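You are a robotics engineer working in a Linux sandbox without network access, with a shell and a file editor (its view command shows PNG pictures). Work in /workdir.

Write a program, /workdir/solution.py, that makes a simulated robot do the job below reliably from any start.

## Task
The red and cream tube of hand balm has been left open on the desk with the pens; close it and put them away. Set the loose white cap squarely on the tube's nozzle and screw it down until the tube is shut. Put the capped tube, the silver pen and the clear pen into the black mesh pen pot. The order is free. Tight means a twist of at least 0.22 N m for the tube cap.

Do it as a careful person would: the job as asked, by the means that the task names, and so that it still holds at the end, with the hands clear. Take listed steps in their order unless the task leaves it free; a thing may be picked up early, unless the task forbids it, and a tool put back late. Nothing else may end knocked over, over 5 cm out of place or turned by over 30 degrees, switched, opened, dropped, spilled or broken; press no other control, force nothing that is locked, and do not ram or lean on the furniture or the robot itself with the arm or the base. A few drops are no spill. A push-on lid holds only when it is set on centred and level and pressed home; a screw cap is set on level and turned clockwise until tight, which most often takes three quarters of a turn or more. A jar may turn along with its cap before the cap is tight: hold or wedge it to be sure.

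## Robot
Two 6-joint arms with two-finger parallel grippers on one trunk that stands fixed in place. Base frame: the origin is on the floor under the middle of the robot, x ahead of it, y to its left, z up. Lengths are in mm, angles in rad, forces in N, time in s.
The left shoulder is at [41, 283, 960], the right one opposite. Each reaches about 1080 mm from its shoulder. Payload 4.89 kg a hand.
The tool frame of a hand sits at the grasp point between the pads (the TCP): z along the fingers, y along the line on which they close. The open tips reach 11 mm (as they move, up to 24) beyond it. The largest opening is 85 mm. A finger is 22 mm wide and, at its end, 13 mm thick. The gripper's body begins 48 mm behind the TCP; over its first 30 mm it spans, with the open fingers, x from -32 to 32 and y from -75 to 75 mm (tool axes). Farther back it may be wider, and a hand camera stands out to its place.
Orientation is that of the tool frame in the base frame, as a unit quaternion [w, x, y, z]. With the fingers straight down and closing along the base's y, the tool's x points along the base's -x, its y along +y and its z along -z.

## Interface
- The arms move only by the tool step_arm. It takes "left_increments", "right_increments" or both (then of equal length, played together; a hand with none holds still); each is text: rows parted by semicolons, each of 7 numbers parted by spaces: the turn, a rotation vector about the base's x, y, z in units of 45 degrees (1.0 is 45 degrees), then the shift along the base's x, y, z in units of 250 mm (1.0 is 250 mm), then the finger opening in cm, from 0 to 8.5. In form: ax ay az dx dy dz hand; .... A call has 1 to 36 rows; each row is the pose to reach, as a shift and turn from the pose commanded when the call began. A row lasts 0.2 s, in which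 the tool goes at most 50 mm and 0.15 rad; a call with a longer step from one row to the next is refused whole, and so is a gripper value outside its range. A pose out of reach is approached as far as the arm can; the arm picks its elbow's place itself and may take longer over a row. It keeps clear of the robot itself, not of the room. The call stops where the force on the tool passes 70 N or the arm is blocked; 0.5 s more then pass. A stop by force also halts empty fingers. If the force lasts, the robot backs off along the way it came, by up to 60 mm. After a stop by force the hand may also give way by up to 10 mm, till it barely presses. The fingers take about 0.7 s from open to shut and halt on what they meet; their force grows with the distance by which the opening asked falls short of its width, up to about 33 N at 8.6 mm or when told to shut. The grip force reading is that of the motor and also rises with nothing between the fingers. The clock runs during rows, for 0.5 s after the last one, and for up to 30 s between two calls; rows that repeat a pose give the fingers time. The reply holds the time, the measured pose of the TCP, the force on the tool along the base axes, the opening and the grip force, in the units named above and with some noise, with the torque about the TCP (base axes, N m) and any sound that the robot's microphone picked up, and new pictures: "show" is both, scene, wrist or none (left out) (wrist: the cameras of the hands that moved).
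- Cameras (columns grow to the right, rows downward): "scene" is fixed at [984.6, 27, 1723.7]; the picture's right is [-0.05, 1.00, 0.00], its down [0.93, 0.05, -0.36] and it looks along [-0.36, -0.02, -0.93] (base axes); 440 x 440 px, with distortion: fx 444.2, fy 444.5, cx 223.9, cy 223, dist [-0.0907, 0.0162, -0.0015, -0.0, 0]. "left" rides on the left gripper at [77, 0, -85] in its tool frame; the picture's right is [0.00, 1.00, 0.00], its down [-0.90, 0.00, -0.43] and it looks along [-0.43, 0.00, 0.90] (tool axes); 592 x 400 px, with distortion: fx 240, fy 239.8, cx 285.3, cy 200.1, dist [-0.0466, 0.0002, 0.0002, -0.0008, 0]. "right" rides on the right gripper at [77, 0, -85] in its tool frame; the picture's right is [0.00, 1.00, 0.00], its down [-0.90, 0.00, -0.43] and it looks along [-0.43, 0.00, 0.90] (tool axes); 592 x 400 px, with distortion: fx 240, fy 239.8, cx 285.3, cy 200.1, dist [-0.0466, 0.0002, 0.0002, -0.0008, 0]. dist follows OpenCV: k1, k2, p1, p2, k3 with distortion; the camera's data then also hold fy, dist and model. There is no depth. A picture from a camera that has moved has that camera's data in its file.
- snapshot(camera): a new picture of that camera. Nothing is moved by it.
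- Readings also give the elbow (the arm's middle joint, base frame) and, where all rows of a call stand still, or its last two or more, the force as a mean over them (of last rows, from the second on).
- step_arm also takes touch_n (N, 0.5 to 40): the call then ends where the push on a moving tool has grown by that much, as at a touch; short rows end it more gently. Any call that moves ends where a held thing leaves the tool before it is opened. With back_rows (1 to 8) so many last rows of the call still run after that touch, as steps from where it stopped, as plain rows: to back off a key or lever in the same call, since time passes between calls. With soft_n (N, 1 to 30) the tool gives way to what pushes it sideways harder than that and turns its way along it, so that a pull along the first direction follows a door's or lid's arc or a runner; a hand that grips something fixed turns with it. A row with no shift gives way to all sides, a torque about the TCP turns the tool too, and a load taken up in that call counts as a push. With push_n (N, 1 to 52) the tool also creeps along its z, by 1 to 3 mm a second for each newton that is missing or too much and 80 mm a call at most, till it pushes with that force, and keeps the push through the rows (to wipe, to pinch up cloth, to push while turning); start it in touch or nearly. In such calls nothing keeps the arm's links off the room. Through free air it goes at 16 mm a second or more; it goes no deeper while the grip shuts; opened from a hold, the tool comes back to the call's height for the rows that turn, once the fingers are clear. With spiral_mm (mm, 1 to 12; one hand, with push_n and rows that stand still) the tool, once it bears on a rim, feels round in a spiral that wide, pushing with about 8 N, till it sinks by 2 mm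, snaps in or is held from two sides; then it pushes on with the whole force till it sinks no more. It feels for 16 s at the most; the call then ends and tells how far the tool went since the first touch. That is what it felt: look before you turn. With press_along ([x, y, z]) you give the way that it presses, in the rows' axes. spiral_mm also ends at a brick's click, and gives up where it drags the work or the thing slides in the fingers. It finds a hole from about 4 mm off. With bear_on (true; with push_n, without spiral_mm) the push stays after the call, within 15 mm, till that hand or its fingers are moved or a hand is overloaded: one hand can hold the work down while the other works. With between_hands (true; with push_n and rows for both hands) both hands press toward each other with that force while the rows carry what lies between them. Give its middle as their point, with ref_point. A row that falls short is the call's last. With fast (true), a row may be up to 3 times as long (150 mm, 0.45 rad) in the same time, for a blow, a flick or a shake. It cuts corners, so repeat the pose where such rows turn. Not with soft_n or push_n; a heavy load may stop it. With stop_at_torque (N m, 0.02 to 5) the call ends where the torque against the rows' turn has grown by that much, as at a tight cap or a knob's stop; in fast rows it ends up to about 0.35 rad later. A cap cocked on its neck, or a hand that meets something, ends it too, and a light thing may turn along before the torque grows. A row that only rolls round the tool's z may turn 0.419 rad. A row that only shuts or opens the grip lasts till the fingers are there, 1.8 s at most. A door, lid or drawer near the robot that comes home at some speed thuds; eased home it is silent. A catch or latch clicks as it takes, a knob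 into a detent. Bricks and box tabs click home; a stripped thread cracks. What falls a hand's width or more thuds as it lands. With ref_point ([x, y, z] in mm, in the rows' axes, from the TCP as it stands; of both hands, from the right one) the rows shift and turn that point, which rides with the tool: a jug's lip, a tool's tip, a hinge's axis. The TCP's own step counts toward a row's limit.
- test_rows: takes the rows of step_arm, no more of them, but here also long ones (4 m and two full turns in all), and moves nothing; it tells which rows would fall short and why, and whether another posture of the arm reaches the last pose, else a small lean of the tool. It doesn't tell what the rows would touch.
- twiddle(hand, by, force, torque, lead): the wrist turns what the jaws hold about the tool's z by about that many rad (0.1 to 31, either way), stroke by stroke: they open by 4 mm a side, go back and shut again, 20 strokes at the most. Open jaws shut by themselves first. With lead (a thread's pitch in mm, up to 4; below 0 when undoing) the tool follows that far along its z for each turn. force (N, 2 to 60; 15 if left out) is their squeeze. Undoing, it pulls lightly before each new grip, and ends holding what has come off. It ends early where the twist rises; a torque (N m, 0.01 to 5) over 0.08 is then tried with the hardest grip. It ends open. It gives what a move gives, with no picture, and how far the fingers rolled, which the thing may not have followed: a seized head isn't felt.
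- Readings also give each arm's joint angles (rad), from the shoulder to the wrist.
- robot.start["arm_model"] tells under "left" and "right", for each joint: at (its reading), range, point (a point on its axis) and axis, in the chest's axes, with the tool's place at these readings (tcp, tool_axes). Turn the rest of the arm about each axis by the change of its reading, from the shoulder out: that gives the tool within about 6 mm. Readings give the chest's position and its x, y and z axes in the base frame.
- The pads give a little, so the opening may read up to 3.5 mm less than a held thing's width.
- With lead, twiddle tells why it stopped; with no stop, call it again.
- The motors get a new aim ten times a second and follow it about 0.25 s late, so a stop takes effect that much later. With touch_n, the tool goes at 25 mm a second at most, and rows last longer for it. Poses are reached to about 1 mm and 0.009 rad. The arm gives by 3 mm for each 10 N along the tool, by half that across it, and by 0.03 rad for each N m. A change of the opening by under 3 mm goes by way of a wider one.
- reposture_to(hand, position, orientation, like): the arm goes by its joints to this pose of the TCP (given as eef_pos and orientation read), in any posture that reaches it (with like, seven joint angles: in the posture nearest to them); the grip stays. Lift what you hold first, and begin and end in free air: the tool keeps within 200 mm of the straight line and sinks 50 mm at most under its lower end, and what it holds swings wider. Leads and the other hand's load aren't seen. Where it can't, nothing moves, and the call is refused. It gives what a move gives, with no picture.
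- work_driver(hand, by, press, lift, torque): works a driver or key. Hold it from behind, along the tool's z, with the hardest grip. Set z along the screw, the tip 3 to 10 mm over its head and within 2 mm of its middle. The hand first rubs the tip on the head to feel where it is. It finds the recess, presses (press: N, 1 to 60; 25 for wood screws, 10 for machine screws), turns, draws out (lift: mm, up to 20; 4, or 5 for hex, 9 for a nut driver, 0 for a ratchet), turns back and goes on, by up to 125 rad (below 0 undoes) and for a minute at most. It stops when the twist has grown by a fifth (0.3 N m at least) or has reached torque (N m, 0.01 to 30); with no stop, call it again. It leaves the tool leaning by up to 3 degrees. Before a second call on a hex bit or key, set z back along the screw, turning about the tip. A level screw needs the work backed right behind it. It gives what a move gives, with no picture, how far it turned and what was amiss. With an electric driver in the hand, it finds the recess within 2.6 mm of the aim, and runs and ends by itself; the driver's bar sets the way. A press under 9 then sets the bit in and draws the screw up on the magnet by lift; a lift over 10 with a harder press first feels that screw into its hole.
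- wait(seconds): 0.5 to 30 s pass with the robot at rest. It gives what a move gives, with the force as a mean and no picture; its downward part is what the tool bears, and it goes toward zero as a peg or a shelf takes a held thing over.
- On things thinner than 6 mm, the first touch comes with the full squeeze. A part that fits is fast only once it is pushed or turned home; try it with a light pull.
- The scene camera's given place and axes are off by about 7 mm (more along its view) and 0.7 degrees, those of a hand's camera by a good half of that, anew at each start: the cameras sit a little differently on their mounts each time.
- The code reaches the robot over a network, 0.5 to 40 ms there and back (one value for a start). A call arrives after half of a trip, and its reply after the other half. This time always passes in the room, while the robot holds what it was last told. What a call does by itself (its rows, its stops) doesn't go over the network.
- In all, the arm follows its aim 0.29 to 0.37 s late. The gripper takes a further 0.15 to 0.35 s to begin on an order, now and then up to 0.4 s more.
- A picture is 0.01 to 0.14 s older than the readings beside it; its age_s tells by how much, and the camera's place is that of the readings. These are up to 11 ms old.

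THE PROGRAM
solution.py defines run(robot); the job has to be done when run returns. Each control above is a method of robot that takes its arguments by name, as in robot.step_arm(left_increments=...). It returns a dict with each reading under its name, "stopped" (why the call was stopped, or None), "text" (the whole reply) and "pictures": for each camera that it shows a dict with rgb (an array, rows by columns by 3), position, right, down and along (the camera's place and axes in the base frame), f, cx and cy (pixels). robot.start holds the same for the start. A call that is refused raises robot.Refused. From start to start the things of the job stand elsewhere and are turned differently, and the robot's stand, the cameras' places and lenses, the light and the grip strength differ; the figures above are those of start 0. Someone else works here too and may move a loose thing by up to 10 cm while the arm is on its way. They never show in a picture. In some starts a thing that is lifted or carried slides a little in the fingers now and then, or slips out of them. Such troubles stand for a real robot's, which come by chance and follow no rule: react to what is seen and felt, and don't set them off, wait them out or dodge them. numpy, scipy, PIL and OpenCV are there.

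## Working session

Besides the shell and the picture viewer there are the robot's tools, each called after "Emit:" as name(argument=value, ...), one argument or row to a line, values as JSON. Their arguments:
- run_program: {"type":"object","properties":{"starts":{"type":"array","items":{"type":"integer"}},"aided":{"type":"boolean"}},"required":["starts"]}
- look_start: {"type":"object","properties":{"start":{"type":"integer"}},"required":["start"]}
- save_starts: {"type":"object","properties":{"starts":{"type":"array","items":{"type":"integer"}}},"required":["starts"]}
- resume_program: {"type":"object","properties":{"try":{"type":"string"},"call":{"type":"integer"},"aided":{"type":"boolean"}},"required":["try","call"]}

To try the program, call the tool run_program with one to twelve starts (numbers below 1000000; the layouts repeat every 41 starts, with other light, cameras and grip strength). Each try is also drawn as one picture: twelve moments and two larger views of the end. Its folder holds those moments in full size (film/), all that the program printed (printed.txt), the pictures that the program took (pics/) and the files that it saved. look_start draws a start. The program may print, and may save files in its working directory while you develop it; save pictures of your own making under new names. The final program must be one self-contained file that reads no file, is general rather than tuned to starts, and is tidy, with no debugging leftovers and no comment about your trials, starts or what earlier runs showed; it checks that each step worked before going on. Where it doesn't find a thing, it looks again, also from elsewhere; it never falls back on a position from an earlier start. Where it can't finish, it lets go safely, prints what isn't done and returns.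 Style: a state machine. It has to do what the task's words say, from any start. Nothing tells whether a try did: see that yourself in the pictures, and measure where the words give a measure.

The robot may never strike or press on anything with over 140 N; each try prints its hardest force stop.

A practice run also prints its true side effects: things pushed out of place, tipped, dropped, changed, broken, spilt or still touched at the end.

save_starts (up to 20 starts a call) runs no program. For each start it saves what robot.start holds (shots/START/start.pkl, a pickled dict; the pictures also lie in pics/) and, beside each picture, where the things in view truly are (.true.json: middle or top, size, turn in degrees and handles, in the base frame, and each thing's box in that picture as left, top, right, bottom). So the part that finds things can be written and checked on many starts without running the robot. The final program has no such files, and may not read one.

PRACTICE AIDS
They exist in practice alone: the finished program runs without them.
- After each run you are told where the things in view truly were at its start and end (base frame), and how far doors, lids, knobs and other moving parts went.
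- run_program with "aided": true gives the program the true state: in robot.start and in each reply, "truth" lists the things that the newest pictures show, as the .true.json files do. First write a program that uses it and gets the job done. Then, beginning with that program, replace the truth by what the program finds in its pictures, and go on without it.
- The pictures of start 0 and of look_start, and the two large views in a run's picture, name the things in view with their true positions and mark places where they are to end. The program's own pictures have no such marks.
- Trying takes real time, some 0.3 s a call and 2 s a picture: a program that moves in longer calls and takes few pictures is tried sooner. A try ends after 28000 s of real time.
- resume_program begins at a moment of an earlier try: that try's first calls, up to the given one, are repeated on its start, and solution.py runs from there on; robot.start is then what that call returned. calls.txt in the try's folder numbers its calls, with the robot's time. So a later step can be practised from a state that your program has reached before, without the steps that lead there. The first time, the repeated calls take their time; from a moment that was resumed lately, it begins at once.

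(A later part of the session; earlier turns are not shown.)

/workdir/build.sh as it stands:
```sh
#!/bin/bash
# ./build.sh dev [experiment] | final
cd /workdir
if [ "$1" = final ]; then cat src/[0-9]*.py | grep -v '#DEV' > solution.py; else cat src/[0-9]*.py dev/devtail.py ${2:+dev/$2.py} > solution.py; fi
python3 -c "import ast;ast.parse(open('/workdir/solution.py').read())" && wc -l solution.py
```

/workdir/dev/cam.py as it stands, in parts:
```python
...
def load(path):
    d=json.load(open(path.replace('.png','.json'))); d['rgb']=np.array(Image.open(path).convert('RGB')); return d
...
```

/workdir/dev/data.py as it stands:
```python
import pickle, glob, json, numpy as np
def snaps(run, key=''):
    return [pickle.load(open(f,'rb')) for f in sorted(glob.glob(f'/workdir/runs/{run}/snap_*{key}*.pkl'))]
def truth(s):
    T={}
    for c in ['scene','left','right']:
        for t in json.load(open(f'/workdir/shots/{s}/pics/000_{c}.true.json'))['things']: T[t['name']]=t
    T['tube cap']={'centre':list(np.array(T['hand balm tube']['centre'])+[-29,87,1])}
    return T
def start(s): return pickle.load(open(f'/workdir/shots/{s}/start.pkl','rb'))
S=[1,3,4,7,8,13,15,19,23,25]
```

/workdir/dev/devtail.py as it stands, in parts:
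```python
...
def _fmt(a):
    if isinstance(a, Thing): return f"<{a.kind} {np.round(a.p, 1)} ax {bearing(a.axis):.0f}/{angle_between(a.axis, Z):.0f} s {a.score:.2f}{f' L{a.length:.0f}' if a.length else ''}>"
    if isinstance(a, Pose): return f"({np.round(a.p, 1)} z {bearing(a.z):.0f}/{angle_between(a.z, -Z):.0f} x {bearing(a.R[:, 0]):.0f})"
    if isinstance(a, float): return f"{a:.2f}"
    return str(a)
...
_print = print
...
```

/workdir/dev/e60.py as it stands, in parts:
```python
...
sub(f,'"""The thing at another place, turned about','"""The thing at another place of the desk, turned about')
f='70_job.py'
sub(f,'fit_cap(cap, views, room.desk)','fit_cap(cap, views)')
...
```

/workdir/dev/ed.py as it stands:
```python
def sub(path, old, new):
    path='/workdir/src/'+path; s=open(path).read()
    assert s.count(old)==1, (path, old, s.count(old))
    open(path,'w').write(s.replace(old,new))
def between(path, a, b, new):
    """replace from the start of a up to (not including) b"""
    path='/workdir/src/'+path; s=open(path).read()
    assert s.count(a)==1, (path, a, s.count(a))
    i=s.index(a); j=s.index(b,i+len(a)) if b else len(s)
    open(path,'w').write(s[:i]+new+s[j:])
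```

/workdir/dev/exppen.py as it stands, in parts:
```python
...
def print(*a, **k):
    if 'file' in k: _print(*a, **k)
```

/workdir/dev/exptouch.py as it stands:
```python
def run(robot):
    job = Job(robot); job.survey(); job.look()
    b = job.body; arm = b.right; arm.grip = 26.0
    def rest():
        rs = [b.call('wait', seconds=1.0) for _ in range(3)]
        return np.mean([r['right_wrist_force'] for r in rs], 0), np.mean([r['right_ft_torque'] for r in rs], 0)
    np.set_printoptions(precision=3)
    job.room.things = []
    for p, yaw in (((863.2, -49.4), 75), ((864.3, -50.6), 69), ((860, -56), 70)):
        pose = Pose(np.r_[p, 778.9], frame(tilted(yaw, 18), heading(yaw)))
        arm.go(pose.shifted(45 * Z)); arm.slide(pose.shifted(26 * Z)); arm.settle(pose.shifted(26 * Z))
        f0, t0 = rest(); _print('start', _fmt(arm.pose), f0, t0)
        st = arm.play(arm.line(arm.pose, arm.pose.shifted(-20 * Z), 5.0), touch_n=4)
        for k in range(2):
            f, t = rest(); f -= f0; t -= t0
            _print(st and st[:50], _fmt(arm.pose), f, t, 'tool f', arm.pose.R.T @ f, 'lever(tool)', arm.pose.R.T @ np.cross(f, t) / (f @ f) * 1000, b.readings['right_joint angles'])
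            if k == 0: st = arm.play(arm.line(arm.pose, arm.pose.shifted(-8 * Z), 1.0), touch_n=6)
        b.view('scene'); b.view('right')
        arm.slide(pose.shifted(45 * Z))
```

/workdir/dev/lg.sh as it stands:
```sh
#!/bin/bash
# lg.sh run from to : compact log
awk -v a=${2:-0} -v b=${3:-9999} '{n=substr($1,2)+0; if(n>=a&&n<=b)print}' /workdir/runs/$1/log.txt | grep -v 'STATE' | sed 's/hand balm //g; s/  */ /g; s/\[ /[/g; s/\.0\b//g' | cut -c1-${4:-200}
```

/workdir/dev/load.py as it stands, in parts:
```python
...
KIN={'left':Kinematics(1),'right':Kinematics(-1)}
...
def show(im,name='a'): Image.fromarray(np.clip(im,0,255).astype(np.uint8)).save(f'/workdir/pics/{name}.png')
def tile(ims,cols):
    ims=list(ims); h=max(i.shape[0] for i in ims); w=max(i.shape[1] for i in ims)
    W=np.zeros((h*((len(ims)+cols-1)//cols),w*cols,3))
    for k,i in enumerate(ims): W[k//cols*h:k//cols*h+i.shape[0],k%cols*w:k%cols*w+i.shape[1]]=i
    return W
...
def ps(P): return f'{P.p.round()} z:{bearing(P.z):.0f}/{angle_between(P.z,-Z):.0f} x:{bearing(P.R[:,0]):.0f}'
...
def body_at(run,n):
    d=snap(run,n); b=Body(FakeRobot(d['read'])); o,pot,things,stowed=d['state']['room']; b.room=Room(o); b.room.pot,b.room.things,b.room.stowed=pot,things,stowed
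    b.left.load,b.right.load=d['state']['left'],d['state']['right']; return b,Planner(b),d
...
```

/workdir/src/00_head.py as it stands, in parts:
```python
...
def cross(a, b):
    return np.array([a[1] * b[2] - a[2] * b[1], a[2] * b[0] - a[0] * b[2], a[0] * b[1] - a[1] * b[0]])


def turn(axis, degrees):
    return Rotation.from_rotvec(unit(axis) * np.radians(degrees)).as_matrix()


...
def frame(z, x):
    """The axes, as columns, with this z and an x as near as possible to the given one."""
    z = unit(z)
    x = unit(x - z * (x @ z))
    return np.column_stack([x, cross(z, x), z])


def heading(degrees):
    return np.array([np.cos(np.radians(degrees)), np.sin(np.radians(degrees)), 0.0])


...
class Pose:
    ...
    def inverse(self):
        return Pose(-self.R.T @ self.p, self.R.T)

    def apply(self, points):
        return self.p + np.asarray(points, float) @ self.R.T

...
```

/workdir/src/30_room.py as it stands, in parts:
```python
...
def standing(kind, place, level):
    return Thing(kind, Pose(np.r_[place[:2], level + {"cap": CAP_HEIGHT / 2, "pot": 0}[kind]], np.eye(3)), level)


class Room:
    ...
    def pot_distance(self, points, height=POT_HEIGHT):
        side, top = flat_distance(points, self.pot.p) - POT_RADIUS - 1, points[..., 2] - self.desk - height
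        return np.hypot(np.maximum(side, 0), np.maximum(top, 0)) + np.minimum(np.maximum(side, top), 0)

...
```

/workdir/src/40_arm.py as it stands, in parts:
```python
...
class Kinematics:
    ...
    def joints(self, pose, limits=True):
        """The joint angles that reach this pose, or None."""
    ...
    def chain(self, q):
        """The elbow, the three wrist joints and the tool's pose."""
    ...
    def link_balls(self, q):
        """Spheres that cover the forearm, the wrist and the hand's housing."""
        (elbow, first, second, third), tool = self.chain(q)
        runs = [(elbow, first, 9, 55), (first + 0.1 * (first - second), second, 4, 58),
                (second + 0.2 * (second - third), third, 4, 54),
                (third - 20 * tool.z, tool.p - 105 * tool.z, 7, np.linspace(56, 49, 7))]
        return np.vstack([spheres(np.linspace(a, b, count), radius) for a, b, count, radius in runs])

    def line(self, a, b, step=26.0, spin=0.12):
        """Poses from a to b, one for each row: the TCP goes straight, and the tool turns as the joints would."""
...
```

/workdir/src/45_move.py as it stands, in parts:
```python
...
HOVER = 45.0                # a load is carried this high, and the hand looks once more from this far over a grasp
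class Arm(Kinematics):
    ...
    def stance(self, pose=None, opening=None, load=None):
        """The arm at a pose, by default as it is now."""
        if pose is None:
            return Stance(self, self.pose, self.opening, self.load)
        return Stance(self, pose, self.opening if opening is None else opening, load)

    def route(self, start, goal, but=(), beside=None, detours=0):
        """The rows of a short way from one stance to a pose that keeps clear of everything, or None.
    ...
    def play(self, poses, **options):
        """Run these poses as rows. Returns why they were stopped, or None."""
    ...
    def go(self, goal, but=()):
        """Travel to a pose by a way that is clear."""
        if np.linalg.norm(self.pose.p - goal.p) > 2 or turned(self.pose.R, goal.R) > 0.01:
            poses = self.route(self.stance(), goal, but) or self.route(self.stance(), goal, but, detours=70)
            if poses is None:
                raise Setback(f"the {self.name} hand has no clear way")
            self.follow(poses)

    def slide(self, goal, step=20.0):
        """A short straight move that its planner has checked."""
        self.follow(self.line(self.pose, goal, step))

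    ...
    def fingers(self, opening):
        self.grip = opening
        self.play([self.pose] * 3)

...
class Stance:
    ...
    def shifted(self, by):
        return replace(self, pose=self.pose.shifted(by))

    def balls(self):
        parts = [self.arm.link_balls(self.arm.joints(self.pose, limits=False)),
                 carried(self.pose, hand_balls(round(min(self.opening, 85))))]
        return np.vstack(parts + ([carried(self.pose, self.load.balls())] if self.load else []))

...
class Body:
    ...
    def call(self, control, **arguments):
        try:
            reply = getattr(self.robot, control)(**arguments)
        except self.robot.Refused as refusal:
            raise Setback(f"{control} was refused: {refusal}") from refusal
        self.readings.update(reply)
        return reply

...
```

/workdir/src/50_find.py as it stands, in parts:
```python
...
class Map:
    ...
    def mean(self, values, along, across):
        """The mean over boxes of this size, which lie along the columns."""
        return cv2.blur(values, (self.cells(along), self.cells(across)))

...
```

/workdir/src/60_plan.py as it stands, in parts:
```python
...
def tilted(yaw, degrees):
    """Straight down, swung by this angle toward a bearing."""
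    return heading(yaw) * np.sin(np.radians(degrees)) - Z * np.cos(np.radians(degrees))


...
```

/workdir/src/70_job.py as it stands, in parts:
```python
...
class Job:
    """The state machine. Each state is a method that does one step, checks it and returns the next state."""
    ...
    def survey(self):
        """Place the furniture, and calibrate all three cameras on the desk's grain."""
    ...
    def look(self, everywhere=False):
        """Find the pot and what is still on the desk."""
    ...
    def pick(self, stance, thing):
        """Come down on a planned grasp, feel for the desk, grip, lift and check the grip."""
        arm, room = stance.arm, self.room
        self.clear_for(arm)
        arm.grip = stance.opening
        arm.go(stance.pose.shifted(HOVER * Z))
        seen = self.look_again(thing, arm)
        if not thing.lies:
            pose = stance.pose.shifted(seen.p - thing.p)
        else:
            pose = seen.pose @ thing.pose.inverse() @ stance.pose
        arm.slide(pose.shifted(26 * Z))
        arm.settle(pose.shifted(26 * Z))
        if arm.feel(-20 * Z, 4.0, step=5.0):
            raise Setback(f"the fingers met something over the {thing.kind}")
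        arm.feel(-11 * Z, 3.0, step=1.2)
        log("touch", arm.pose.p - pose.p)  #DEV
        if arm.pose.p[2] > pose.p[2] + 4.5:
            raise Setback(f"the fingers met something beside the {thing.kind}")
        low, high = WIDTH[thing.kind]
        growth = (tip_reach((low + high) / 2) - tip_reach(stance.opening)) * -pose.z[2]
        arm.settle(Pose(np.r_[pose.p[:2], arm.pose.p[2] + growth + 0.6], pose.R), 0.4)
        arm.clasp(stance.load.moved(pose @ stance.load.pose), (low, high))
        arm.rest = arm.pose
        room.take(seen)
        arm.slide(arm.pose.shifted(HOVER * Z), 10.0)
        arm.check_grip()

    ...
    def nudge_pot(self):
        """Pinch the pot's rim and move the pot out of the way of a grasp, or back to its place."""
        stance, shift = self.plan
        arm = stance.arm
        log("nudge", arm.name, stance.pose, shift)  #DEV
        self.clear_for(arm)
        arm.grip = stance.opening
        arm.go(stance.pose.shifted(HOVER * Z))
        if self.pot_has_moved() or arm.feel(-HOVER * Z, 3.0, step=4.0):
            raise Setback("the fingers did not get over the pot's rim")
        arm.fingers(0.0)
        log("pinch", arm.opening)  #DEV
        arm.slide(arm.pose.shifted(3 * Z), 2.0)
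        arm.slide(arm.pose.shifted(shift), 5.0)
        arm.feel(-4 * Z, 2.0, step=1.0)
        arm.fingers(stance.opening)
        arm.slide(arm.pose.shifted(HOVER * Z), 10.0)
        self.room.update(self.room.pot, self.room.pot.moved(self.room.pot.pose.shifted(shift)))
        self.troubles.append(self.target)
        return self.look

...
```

```bash
cd /workdir/dev; ls ../runs/041_start166 | grep snap; ./lg.sh 041_start166 | tail -8; cat > t99.py <<'E'
from load import *
ims=[]
for f in sorted(glob.glob('/workdir/runs/041_start166/snap_*'))[-7:]:
    d=pickle.load(open(f,'rb')); im=d['pic']['rgb']
    if d['cam']=='scene': im=cv2.resize(im[100:340,40:340],None,fx=1.6,fy=1.6)
    else: im=cv2.resize(im,None,fx=0.8,fy=0.8)
    print(f[-20:],[(t['centre'],t.get('tilt')) for t in d['truth'] or [] if t['name']=='pen pot'])
    ims.append(im)
show(tile(ims[1:],3))
E
python3 t99.py
```

```text
snap_001_scene.pkl
snap_005_left.pkl
snap_007_left.pkl
snap_010_left.pkl
snap_012_left.pkl
snap_014_left.pkl
snap_017_right.pkl
snap_019_right.pkl
snap_022_right.pkl
snap_024_right.pkl
snap_026_right.pkl
snap_028_scene.pkl
snap_030_scene.pkl
snap_048_scene.pkl
snap_049_right.pkl
snap_067_scene.pkl
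snap_068_right.pkl
snap_086_scene.pkl
snap_087_right.pkl
[28 55s] calibrated {'scene': array([-7. , -5.9, -3.8, 0.3, 0.4, -0.5]), 'left': array([4.2, -0. , 10.6, -0.1, 0.1, -0.2]), 'right': array([-5.5, 2.5, 8.5, -0.1, -0.3, 0.1])} [702. -50. 752.8] 0.40
[30 61s] seen <pot [799.7 -144.4 752.8] ax 0/0 s 0.76> <tube [847.2 90.3 759.1] ax -92/82 s 0.84> <cap [818. 177.9 764.8] ax -6/90 s 0.92> <pen [994.6 -35.4 757.3] ax 36/90 s 0.45 L153> <pen [917.6 -6
6/snap_030_scene.pkl [([801.0, -143.0, 802.0], 0)]
6/snap_048_scene.pkl [([908.0, -131.0, 792.0], 91)]
6/snap_049_right.pkl [([908.0, -131.0, 792.0], 91)]
6/snap_067_scene.pkl [([909.0, -134.0, 792.0], 91)]
6/snap_068_right.pkl [([909.0, -134.0, 792.0], 91)]
6/snap_086_scene.pkl [([910.0, -139.0, 792.0], 91)]
6/snap_087_right.pkl [([910.0, -139.0, 792.0], 91)]
```

View /workdir/pics/a.png

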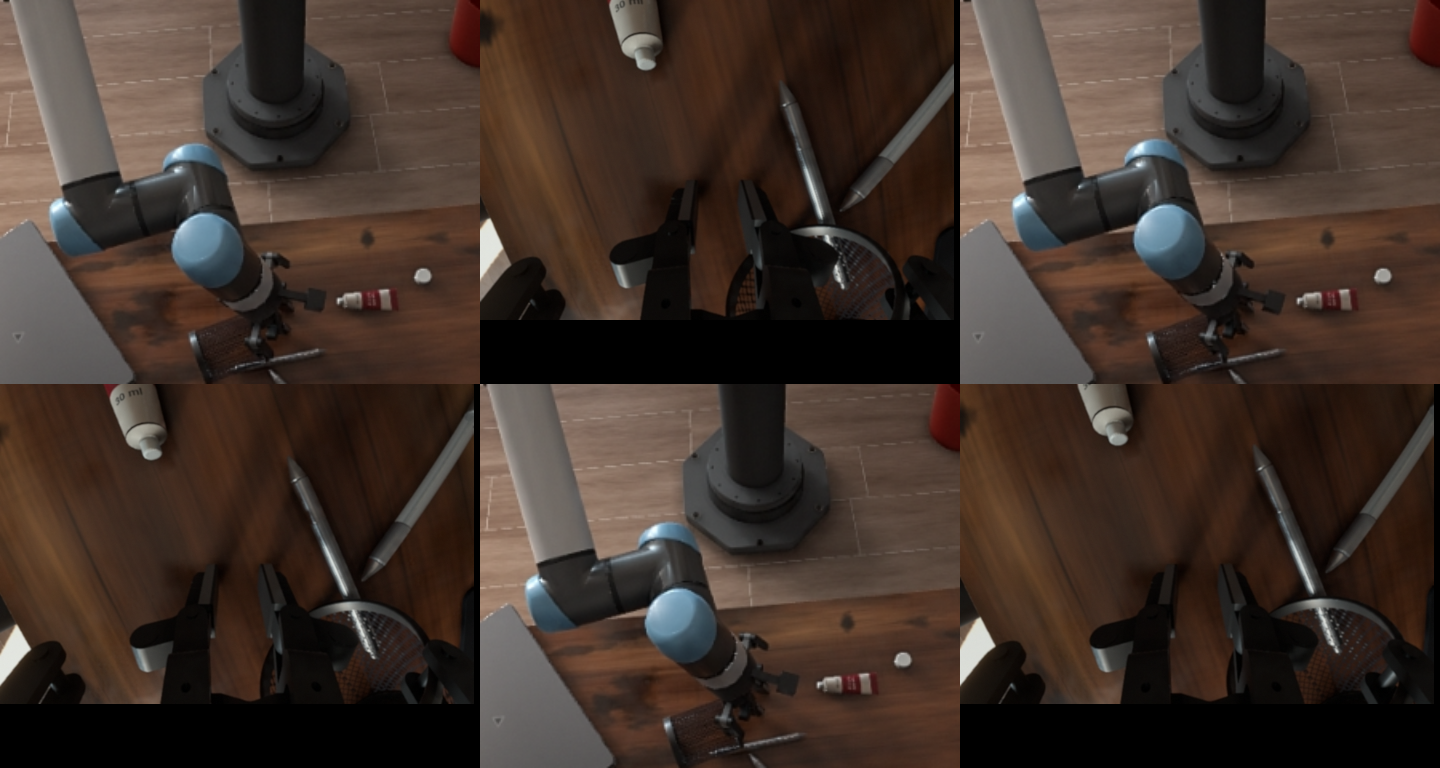

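```bash
cd /workdir/runs/041_start166; sed -n '29,49p' calls.txt | tr '\n' ';'; ls film; python3 - <<'E'
from PIL import Image
import glob
fs=sorted(glob.glob('film/*'))[4:8]
ims=[Image.open(f).convert('RGB') for f in fs]; print(fs,ims[0].size)
w,h=ims[0].size
W=Image.new('RGB',(2*w,2*h))
for k,i in enumerate(ims): W.paste(i,(k%2*w,k//2*h))
W.thumbnail((1300,1300)); W.save('/workdir/pics/a.png')
E
```

```text
29 60.6 s step_arm;30 60.6 s snapshot;31 66.9 s step_arm;32 67.9 s step_arm;33 69.3 s step_arm;34 70.5 s step_arm;35 71.7 s step_arm;36 73.0 s step_arm;37 74.5 s wait;38 76.0 s wait;39 77.5 s wait;40 78.9 s step_arm;41 80.5 s wait;42 82.0 s wait;43 83.5 s wait;44 85.7 s step_arm;45 87.2 s wait;46 88.8 s wait;47 90.3 s wait;48 90.3 s snapshot;49 90.3 s snapshot;00_0s.png
01_10s.png
02_25s.png
03_51s.png
04_61s.png
05_73s.png
06_86s.png
07_96s.png
08_107s.png
09_123s.png
10_138s.png
11_143s.png
['film/04_61s.png', 'film/05_73s.png', 'film/06_86s.png', 'film/07_96s.png'] (640, 400)
```

View /workdir/pics/a.png

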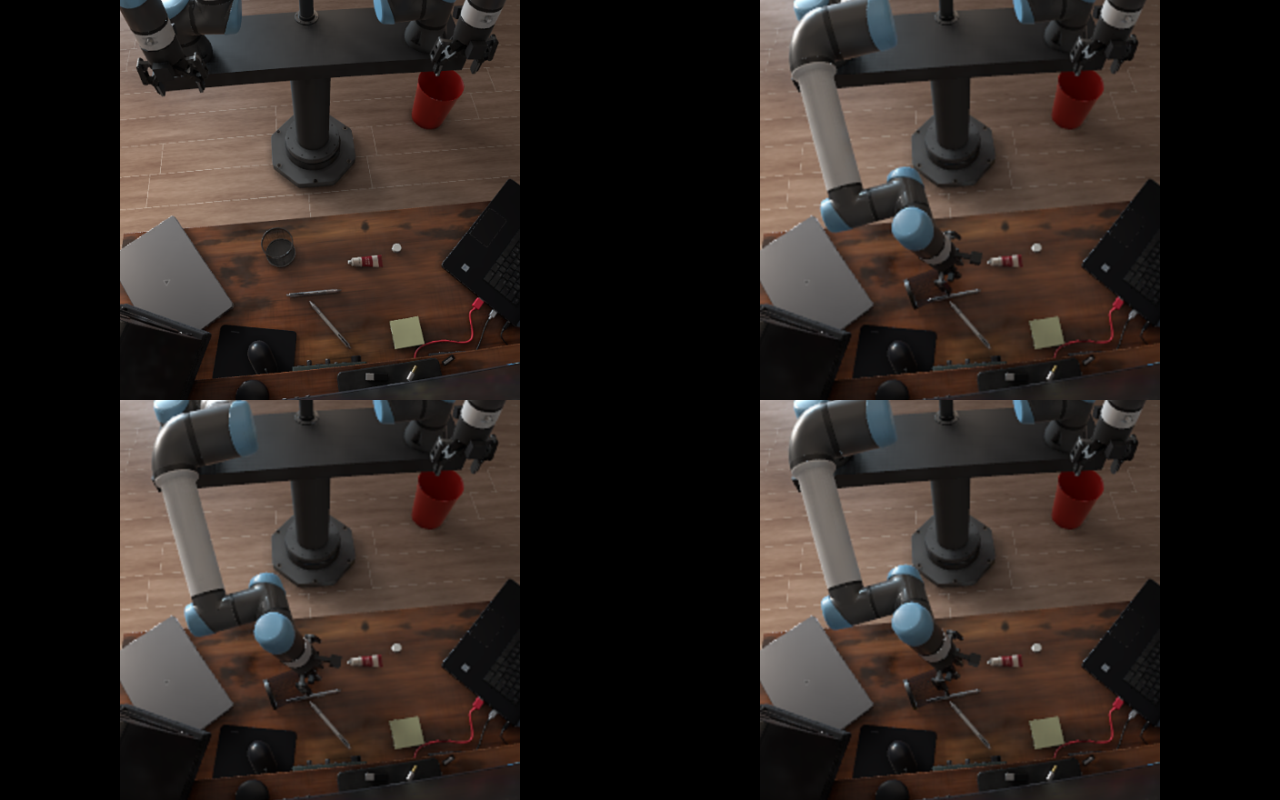

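```bash
cd /workdir/dev; cat > t99.py <<'E'
from load import *
log=lambda *a:None
b,P,d=body_at('041_start166',30); room=b.room; room.pot=standing('pot',[799.7,-144.4],752.8); room.things=[]
arm=b.right; yaw=75
pose=Pose(np.r_[863.2,-49.4,778.9], frame(tilted(yaw, 18), heading(yaw))).shifted(45*Z)
print(arm.opening, ps(arm.pose))
R=arm.route(arm.stance(),pose)
for p in R:
    out=[]
    for o in (85,26):
        B=arm.stance(p,o).balls(); g=room.pot_distance(B[:,:3])-B[:,3]; i=g.argmin(); out.append(f'{g[i]:6.1f} {p.inverse().apply(B[i,:3]).round()}')
    print(ps(p),*out)
E
python3 t99.py
```

```text
85.3 [ 479. -330. 1080.] z:146/0 x:-180
[ 498. -316. 1068.] z:82/1 x:175  338.8 [-11.  56.  11.]  342.7 [-11.  26.  24.]
[ 516. -303. 1055.] z:70/2 x:170  311.4 [-11.  56.  11.]  316.3 [-11.  26.  24.]
[ 534. -290. 1043.] z:67/3 x:165  284.5 [-11.  56.  11.]  290.1 [-11.  26.  24.]
[ 553. -276. 1031.] z:65/3 x:160  258.1 [-11.  56.  11.]  264.1 [-11.  26.  24.]
[ 571. -263. 1019.] z:65/4 x:155  232.2 [-11.  55.  11.]  238.4 [-11.  26.  24.]
[ 589. -250. 1007.] z:65/5 x:150  206.9 [-11.  56.  11.]  213.0 [-11.  26.  24.]
[ 607. -236.  994.] z:65/6 x:145  182.3 [-11.  56.  11.]  187.8 [-11.  26.  24.]
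[ 626. -223.  982.] z:66/7 x:140  158.4 [-11.  56.  11.]  163.0 [-11.  26.  24.]
[ 644. -210.  970.] z:66/8 x:135  135.6 [-11.  56.  11.]  138.6 [-11.  26.  24.]
[ 662. -196.  958.] z:67/9 x:130  114.2 [-11.  56.  11.]  114.7 [-11.  26.  24.]
[ 680. -183.  946.] z:67/9 x:125   94.9 [-11.  56.  11.]   91.6 [-11.  26.  24.]
[ 699. -170.  934.] z:68/10 x:120   78.8 [-11.  56.  11.]   69.9 [-11.  26.  24.]
[ 717. -156.  921.] z:69/11 x:115   64.2 [-11.  42.  11.]   50.9 [-11.  26.  24.]
[ 735. -143.  909.] z:69/12 x:110   51.6 [-11.  42.  11.]   35.6 [-11.  13.  24.]
[ 754. -129.  897.] z:70/13 x:105   38.8 [-11.  42.  11.]   22.6 [-11.  13.  24.]
[ 772. -116.  885.] z:71/14 x:101   25.9 [-11.  43.  11.]    7.2 [-11. -13.  24.]
[ 790. -103.  873.] z:72/15 x:96   15.9 [-11.  42.  11.]   -2.5 [-11.  13.  24.]
[808. -89. 860.] z:72/15 x:90   15.8 [-11. -42.  -2.]    6.3 [-11. -13.  10.]
[827. -76. 848.] z:73/16 x:85   19.1 [-18. -42. -27.]    9.9 [-18. -25. -14.]
[845. -63. 836.] z:74/17 x:80   20.9 [-32. -34. -48.]   20.9 [-32. -34. -48.]
[863. -49. 824.] z:75/18 x:75   23.7 [-32. -34. -48.]   23.7 [-32. -34. -48.]
[863. -49. 824.] z:75/18 x:75   23.7 [-32. -34. -48.]   23.7 [-32. -34. -48.]
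```

```bash
cd /workdir/dev; python3 - <<'E'
from ed import *
sub('70_job.py','''        arm.grip = stance.opening
        arm.go(stance.pose.shifted(HOVER * Z))
        seen =''','''        arm.fingers(stance.opening)
        arm.go(stance.pose.shifted(HOVER * Z))
        seen =''')
sub('70_job.py','''        arm.grip = stance.opening
        arm.go(stance.pose.shifted(HOVER * Z))
        if self.pot''','''        arm.fingers(stance.opening)
        arm.go(stance.pose.shifted(HOVER * Z))
        if self.pot''')
E
grep -n "\.grip" ../src/*.py; sed -i 's/arm.grip = 26.0/arm.fingers(26.0)/' exptouch.py; cd ..; ./build.sh dev exptouch
```

```text
../src/45_move.py:12:        self.grip = 85.0            # the opening that is asked for
../src/45_move.py:127:            rows = [(*rotvec(p.R @ base.R.T) / (np.pi / 4), *(p.p - base.p) / 250, self.grip / 10) for p in part]
../src/45_move.py:169:        self.grip = opening
../src/70_job.py:394:        self.right.load, self.right.grip = None, AROUND_CAP
../src/70_job.py:431:            right.grip, left.load.capped = 0.0, False
../src/70_job.py:549:                arm.release(max(arm.grip, min(arm.opening + 14, 85), 24))
2306 solution.py
```

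Emit:
run_program(
  starts=[166],
  aided=true,
)

```text
start 166: the program ran to its end; ended at 145 s after 88 calls; force stops 0; side effects: none; picture: runs/042_start166/film.png
truly, at the start (base frame, mm): hand balm tube middle [849.0, 93.0, 759.0], turned -1.0 degrees; pen pot middle [801.0, -143.0, 802.0], turned -121.0 degrees; silver pen middle [920.0, -58.0, 758.0], turned -90.0 degrees; clear pen middle [1003.0, -29.0, 758.0], turned 36.0 degrees
truly, at the end (base frame, mm): hand balm tube middle [849.0, 93.0, 759.0], turned -1.0 degrees; pen pot middle [801.0, -143.0, 802.0], turned -121.0 degrees; silver pen middle [920.0, -58.0, 758.0], turned -90.0 degrees; clear pen middle [1003.0, -29.0, 758.0], turned 36.0 degrees; clear pen button middle [1067.0, 16.0, 758.0], slid to -0.0 (shut 0.0, open 4.0); mic gain knob middle [1095.0, -43.0, 780.0], turned to 0.0 degrees (shut 0.0, open 270.0); line gain knob middle [1094.0, -88.0, 780.0], turned to 0.0 degrees (shut 0.0, open 270.0); tube cap middle [820.0, 180.0, 760.0], turned -90.0 degrees; volume knob middle [1096.0, 27.0, 778.0], turned to 0.0 degrees (shut 0.0, open 270.0); mouse middle [1078.0, -203.0, 774.0], turned -66.0 degrees; mouse click button middle [1098.0, -180.0, 780.0], slid to -0.0 (shut 0.0, open 1.0); mouse pad middle [1086.0, -227.0, 754.0], turned -100.0 degrees; mouse menu button middle [1108.0, -204.0, 780.0], slid to -0.0 (shut 0.0, open 1.0); audio interface middle [1152.0, -40.0, 777.0], turned -92.0 degrees; sticky note pad middle [1046.0, 168.0, 757.0], turned -87.0 degrees; usb adapter middle [1137.0, 54.0, 918.0], turned -98.0 degrees
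truly, parts that move: volume knob turns from 0 (shut) to 270 (open) degrees: 0 at the start, 0 to 0 on the way, 0 at the end; mic gain knob turns from 0 (shut) to 270 (open) degrees: 0 at the start, 0 to 0 on the way, 0 at the end; line gain knob turns from 0 (shut) to 270 (open) degrees: 0 at the start, 0 to 0 on the way, 0 at the end; monitor screen turns from 0 (shut) to 16 (open) degrees: -0 at the start, -0 to -0 on the way, -0 at the end; mouse click button slides from 0 (shut) to 1 (open) mm: -0 at the start, -0 to -0 on the way, -0 at the end; monitor dimmer button slides from 0 (shut) to 2 (open) mm: -0 at the start, -0 to -0 on the way, -0 at the end; monitor brighter button slides from 0 (shut) to 2 (open) mm: -0 at the start, -0 to -0 on the way, -0 at the end; monitor power button slides from 0 (shut) to 2 (open) mm: -0 at the start, -0 to -0 on the way, -0 at the end
start ([864.  -49.1 805.7] z 75/18 x 75) [ 0.7 -0.1 -0.1] [-0.003  0.017 -0.013]
stopped in row 4 (right hand): the force on the to ([863.5 -49.2 787.8] z 75/18 x 75) [-1.267  0.9    2.967] [-0.213  0.023 -0.047] tool f [ 1.425 -1.46  -2.656] lever(tool) [-54.707   6.422 -32.877] [0.204, 1.068, 0.0, 0.927, 2.138, 1.293, 2.058]
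stopped in row 8 (right hand): the force on the to ([863.4 -48.9 787.1] z 75/18 x 75) [-0.5   -0.333  2.7  ] [-0.203  0.107  0.04 ] tool f [ 0.387 -0.402 -2.709] lever(tool) [-78.15  -20.192  -8.179] [0.206, 1.07, 0.0, 0.922, 2.131, 1.297, 2.058]
start ([864.  -50.7 805.2] z 69/18 x 69) [-0.567 -0.1    0.133] [0.007 0.003 0.007]
stopped in row 4 (right hand): the force on the to ([864.1 -49.6 788. ] z 69/18 x 69) [ 0.267 -0.     0.633] [-0.04   0.02  -0.013] tool f [ 0.284  0.25  -0.574] lever(tool) [-46.601  -8.841 -26.908] [0.208, 1.058, 0.0, 0.955, 2.185, 1.309, 2.161]
stopped in row 7 (right hand): the force on the to ([863.5 -50.1 787.3] z 70/18 x 69) [ 1.667 -0.     2.867] [-0.18   0.127  0.017] tool f [ 1.435  1.551 -2.556] lever(tool) [-49.333 -13.508 -35.899] [0.208, 1.058, 0.0, 0.953, 2.178, 1.309, 2.161]
start ([859.9 -55.8 804.8] z 70/18 x 70) [ 0.367 -0.233 -0.3  ] [ 0.003 -0.017  0.003]
stopped in row 4 (right hand): the force on the to ([859.5 -56.4 788. ] z 70/18 x 70) [-0.1    0.3    1.233] [-0.03   0.037  0.007] tool f [ 0.616 -0.196 -1.097] lever(tool) [-27.708 -17.358 -12.448] [0.201, 1.04, 0.0, 0.99, 2.197, 1.307, 2.143]
stopped in row 8 (right hand): the force on the to ([859.9 -56.7 787.3] z 69/18 x 70) [0.    0.1   3.667] [-0.25   0.09  -0.017] tool f [ 1.195 -0.021 -3.468] lever(tool) [-68.525   0.204 -23.607] [0.202, 1.044, 0.0, 0.984, 2.194, 1.312, 2.143]
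```

```bash
cd /workdir/dev; cat > exphull.py <<'E'

def run(robot):
    job = Job(robot); job.survey(); job.look()
    b = job.body; arm = b.left; arm.fingers(26.0); room = job.room
    def rest():
        rs = [b.call('wait', seconds=1.0) for _ in range(3)]
        return np.mean([r['left_wrist_force'] for r in rs], 0), np.mean([r['left_ft_torque'] for r in rs], 0)
    np.set_printoptions(precision=1)
    for tilt, roll in ((66, 0), (72, 0), (78, 0), (84, 0), (78, 20), (78, -20), (84, 20), (78, 40), (72, 40)):
        axes = frame(tilted(-90, tilt), Z) @ turn(Z, roll)
        pose = Pose(room.origin + [60, 60, 80], axes)
        st = arm.stance(pose, 26.0); B = st.balls(); low = (B[:, 2] - B[:, 3]); i = low.argmin()
        try: arm.go(pose)
        except Setback as e: _print(tilt, roll, e); continue
        f0, t0 = rest()
        arm.play(arm.line(arm.pose, arm.pose.shifted(-70 * Z), 2.0), touch_n=4)
        h = arm.pose.p[2] - room.desk
        arm.play(arm.line(arm.pose, arm.pose.shifted(-4 * Z), 0.5), touch_n=8)
        f, t = rest(); f -= f0; t -= t0
        # the point of the force's line on the desk
        r = np.cross(f, t) / (f @ f) * 1000; r = r + f * (room.desk - arm.pose.p[2] - r[2]) / f[2]
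        _print(tilt, roll, _fmt(arm.pose), f'touch at {h:.1f} model {pose.p[2] - low[i]:.1f}', pose.inverse().apply(B[i, :3]), 'f', f, 'contact', arm.pose.R.T @ r)
        arm.slide(pose)
    arm.go(arm.home)
E
cd ..; ./build.sh dev exphull; python3 - <<'E'
import glob,json
for s in range(30):
    try: T=json.load(open(glob.glob(f'/workdir/shots/{s}/pics/*scene*.true.json')[0]))
    except Exception as e: continue
    T=T if isinstance(T,list) else T.get('things',T)
    print(s,[(t['name'][:6],t['centre'][:2]) for t in T if t['name'] in('hand balm tube','tube cap','pen pot')])
E
```

```text
2310 solution.py
0 [('hand b', [799.0, 143.0]), ('pen po', [724.0, -132.0])]
1 [('hand b', [799.0, 93.0]), ('pen po', [793.0, -30.0]), ('tube c', [770.0, 180.0])]
2 [('hand b', [849.0, 93.0]), ('pen po', [801.0, -143.0]), ('tube c', [820.0, 180.0])]
3 [('hand b', [899.0, 93.0]), ('pen po', [820.0, -186.0])]
4 [('hand b', [849.0, 43.0]), ('pen po', [921.0, -220.0])]
5 [('hand b', [799.0, 93.0]), ('pen po', [747.0, -43.0])]
6 [('hand b', [849.0, 143.0]), ('pen po', [779.0, -111.0]), ('tube c', [820.0, 230.0])]
7 [('hand b', [799.0, 143.0]), ('pen po', [756.0, -42.0])]
8 [('hand b', [899.0, 93.0]), ('pen po', [858.0, -27.0])]
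9 [('hand b', [799.0, 93.0]), ('pen po', [785.0, -136.0]), ('tube c', [770.0, 180.0])]
10 [('hand b', [849.0, 93.0]), ('pen po', [813.0, -131.0]), ('tube c', [820.0, 180.0])]
11 [('hand b', [899.0, 93.0]), ('pen po', [792.0, -50.0])]
12 [('hand b', [799.0, 143.0]), ('pen po', [745.0, -83.0])]
13 [('hand b', [849.0, 93.0]), ('pen po', [793.0, -150.0])]
14 [('hand b', [849.0, 93.0]), ('pen po', [818.0, -85.0]), ('tube c', [820.0, 180.0])]
15 [('hand b', [799.0, 43.0]), ('pen po', [690.0, -49.0])]
16 [('hand b', [899.0, 43.0]), ('pen po', [896.0, -104.0])]
17 [('hand b', [899.0, 93.0]), ('pen po', [839.0, -203.0])]
18 [('hand b', [899.0, 93.0]), ('pen po', [851.0, -143.0])]
19 [('hand b', [899.0, 143.0]), ('pen po', [869.0, -37.0])]
20 [('hand b', [899.0, 143.0]), ('pen po', [824.0, -104.0])]
21 [('hand b', [849.0, 93.0]), ('pen po', [808.0, -42.0])]
22 [('hand b', [849.0, 93.0]), ('pen po', [770.0, 10.0]), ('tube c', [820.0, 180.0])]
23 [('hand b', [849.0, 143.0]), ('pen po', [885.0, -134.0])]
24 [('hand b', [899.0, 93.0]), ('pen po', [853.0, -20.0]), ('tube c', [870.0, 180.0])]
25 [('hand b', [899.0, 93.0]), ('pen po', [916.0, -81.0])]
26 [('hand b', [849.0, 43.0]), ('pen po', [804.0, -233.0])]
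27 [('hand b', [899.0, 93.0]), ('pen po', [812.0, -113.0])]
28 [('hand b', [849.0, 143.0]), ('pen po', [843.0, -55.0]), ('tube c', [820.0, 230.0])]
29 [('hand b', [799.0, 43.0]), ('pen po', [716.0, -83.0]), ('tube c', [770.0, 130.0])]
```

Emit:
run_program(
  starts=[4],
  aided=true,
)

```text
start 4: the program ran to its end; ended at 212 s after 107 calls; force stops 0; side effects: pressed on desk with the arm or base; picture: runs/043_start4/film.png
truly, at the start (base frame, mm): hand balm tube middle [849.0, 43.0, 759.0], turned -1.0 degrees; pen pot middle [921.0, -220.0, 802.0], turned 49.0 degrees; silver pen middle [927.0, -100.0, 758.0], turned 24.0 degrees; clear pen middle [969.0, 30.0, 758.0], turned -89.0 degrees
truly, at the end (base frame, mm): hand balm tube middle [849.0, 43.0, 759.0], turned -1.0 degrees; pen pot middle [921.0, -220.0, 802.0], turned 49.0 degrees; silver pen middle [927.0, -100.0, 758.0], turned 24.0 degrees; clear pen middle [969.0, 30.0, 758.0], turned -89.0 degrees
truly, parts that move: volume knob turns from 0 (shut) to 270 (open) degrees: 0 at the start, 0 to 0 on the way, 0 at the end; mic gain knob turns from 0 (shut) to 270 (open) degrees: 0 at the start, 0 to 0 on the way, 0 at the end; monitor screen turns from 0 (shut) to 16 (open) degrees: -0 at the start, -0 to -0 on the way, -0 at the end; laptop second ctrl key slides from 0 (shut) to 1 (open) mm: -0 at the start, -0 to -0 on the way, -0 at the end; line gain knob turns from 0 (shut) to 270 (open) degrees: 0 at the start, 0 to 0 on the way, 0 at the end; laptop fn key slides from 0 (shut) to 1 (open) mm: -0 at the start, -0 to -0 on the way, -0 at the end; laptop second shift key slides from 0 (shut) to 1 (open) mm: -0 at the start, -0 to -0 on the way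, -0 at the end; laptop second alt key slides from 0 (shut) to 1 (open) mm: -0 at the start, -0 to -0 on the way, -0 at the end
66 0 ([762.1 -37.3 772.6] z -90/66 x -90) touch at 20.0 model 19.7 [-11.   13.   23.8] f [-0.2  0.1  0.4] contact [ -6.6 -43.7  33.9]
72 0 ([763.7 -38.9 785.9] z -89/72 x -94) touch at 31.9 model 24.0 [ -47.1  110.4 -242.1] f [-0.1  0.4  1.2] contact [-27.    6.8  23.3]
78 0 ([763.  -37.3 830.3] z -89/78 x -94) touch at 81.6 model 63.3 [ -61.   103.3 -242.1] f [ 0.1  0.3 -0.1] contact [-144.6  -57.3 -308.1]
84 0 the left hand has no clear way
78 20 ([764.2 -37.  826.8] z -90/78 x -151) touch at 78.4 model 63.3 [ -22.   118.  -242.1] f [ 0.2  0.6 -0.4] contact [-109.9   -6.5 -116.4]
78 -20 ([762.3 -38.4 828.3] z -90/78 x -30) touch at 79.9 model 63.3 [ -92.7   76.2 -242.1] f [-0.1 -0.3  0.6] contact [-68.9 -44.5 -12.9]
84 20 the left hand has no clear way
solution.py:2307: RuntimeWarning: divide by zero encountered in divide
  r = np.cross(f, t) / (f @ f) * 1000; r = r + f * (room.desk - arm.pose.p[2] - r[2]) / f[2]
solution.py:2307: RuntimeWarning: invalid value encountered in divide
  r = np.cross(f, t) / (f @ f) * 1000; r = r + f * (room.desk - arm.pose.p[2] - r[2]) / f[2]
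solution.py:2308: RuntimeWarning: invalid value encountered in matmul
  _print(tilt, roll, _fmt(arm.pose), f'touch at {h:.1f} model {pose.p[2] - low[i]:.1f}', pose.inverse().apply(B[i, :3]), 'f', f, 'contact', arm.pose.R.T @ r)
78 40 ([765.1 -36.7 828.4] z -90/78 x -166) touch at 79.5 model 63.3 [  19.7  118.4 -242.1] f [0.3 0.8 0. ] contact [nan nan nan]
72 40 ([764.7 -39.6 786.6] z -89/72 x -160) touch at 32.8 model 54.3 [-32.  75. -48.] f [-0.1 -0.4  0.3] contact [-64.7  27.2 -96.6]
```

```bash
cd /workdir/dev; cat > t99.py <<'E'
from load import *
k=KIN['left']
for p,yaw,tilt,h in (((762.1,-37.3,772.6),-90,66,20),((763.7,-38.9,785.9),-89,72,32),((763.7,-38.9,785.9),-90,72,32),((763,-37.3,830.3),-89,78,80),((763,-37.3,830.3),-90,78,80),((763,-37.3,830.3),-88.6,78.4,80)):
    P=Pose(np.array(p),frame(tilted(yaw,tilt),Z)); q=k.joints(P,limits=False); pl,_=k.chain(q); B=k.link_balls(q)
    print(yaw,tilt,q,'joints z',(pl[:,2]-752.6).round(),'low',(B[:,2]-B[:,3]-752.6).min().round(1),(B[:,2]-B[:,3]).argmin())
E
python3 t99.py; cd ../runs/043_start4; ls film; cat calls.txt | sed -n '30,70p' | tr '\n' ';'
```

```text
-90 66 [0.14 1.13 1.33 2.76 0.44 1.91] joints z [390.  88.  88. 118.] low 13.7 23
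-89 72 [0.13 1.17 1.31 2.91 0.35 2.03] joints z [374.  66.  66. 108.] low 3.9 13
-90 72 [0.13 1.16 1.3  2.85 0.34 1.98] joints z [376.  71.  71. 108.] low 9.0 13
-89 78 [0.12 1.16 1.3  3.04 0.25 2.16] joints z [378.  73.  73. 128.] low 8.4 13
-90 78 [0.12 1.15 1.3  2.97 0.24 2.1 ] joints z [381.  79.  79. 128.] low 14.8 13
-88.6 78.4 [0.12 1.17 1.29 3.08 0.25 2.2 ] joints z [374.  69.  69. 126.] low 3.0 13
00_0s.png
01_18s.png
02_34s.png
03_58s.png
04_74s.png
05_86s.png
06_106s.png
07_120s.png
08_142s.png
09_168s.png
10_189s.png
11_212s.png
30 59.8 s snapshot;31 63.0 s step_arm;32 68.0 s step_arm;33 69.0 s step_arm;34 70.5 s wait;35 72.0 s wait;36 73.5 s wait;37 78.5 s step_arm;38 81.2 s step_arm;39 83.2 s step_arm;40 84.7 s wait;41 86.2 s wait;42 87.7 s wait;43 89.5 s step_arm;44 90.9 s step_arm;45 92.4 s wait;46 93.9 s wait;47 95.5 s wait;48 100.5 s step_arm;49 102.7 s step_arm;50 104.9 s step_arm;51 106.4 s wait;52 107.9 s wait;53 109.4 s wait;54 111.0 s step_arm;55 112.4 s step_arm;56 113.9 s wait;57 115.4 s wait;58 116.9 s wait;59 120.5 s step_arm;60 122.7 s step_arm;61 124.2 s wait;62 125.7 s wait;63 127.2 s wait;64 128.4 s step_arm;65 130.2 s step_arm;66 131.7 s wait;67 133.2 s wait;68 134.7 s wait;69 138.7 s step_arm;70 140.9 s step_arm;
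```

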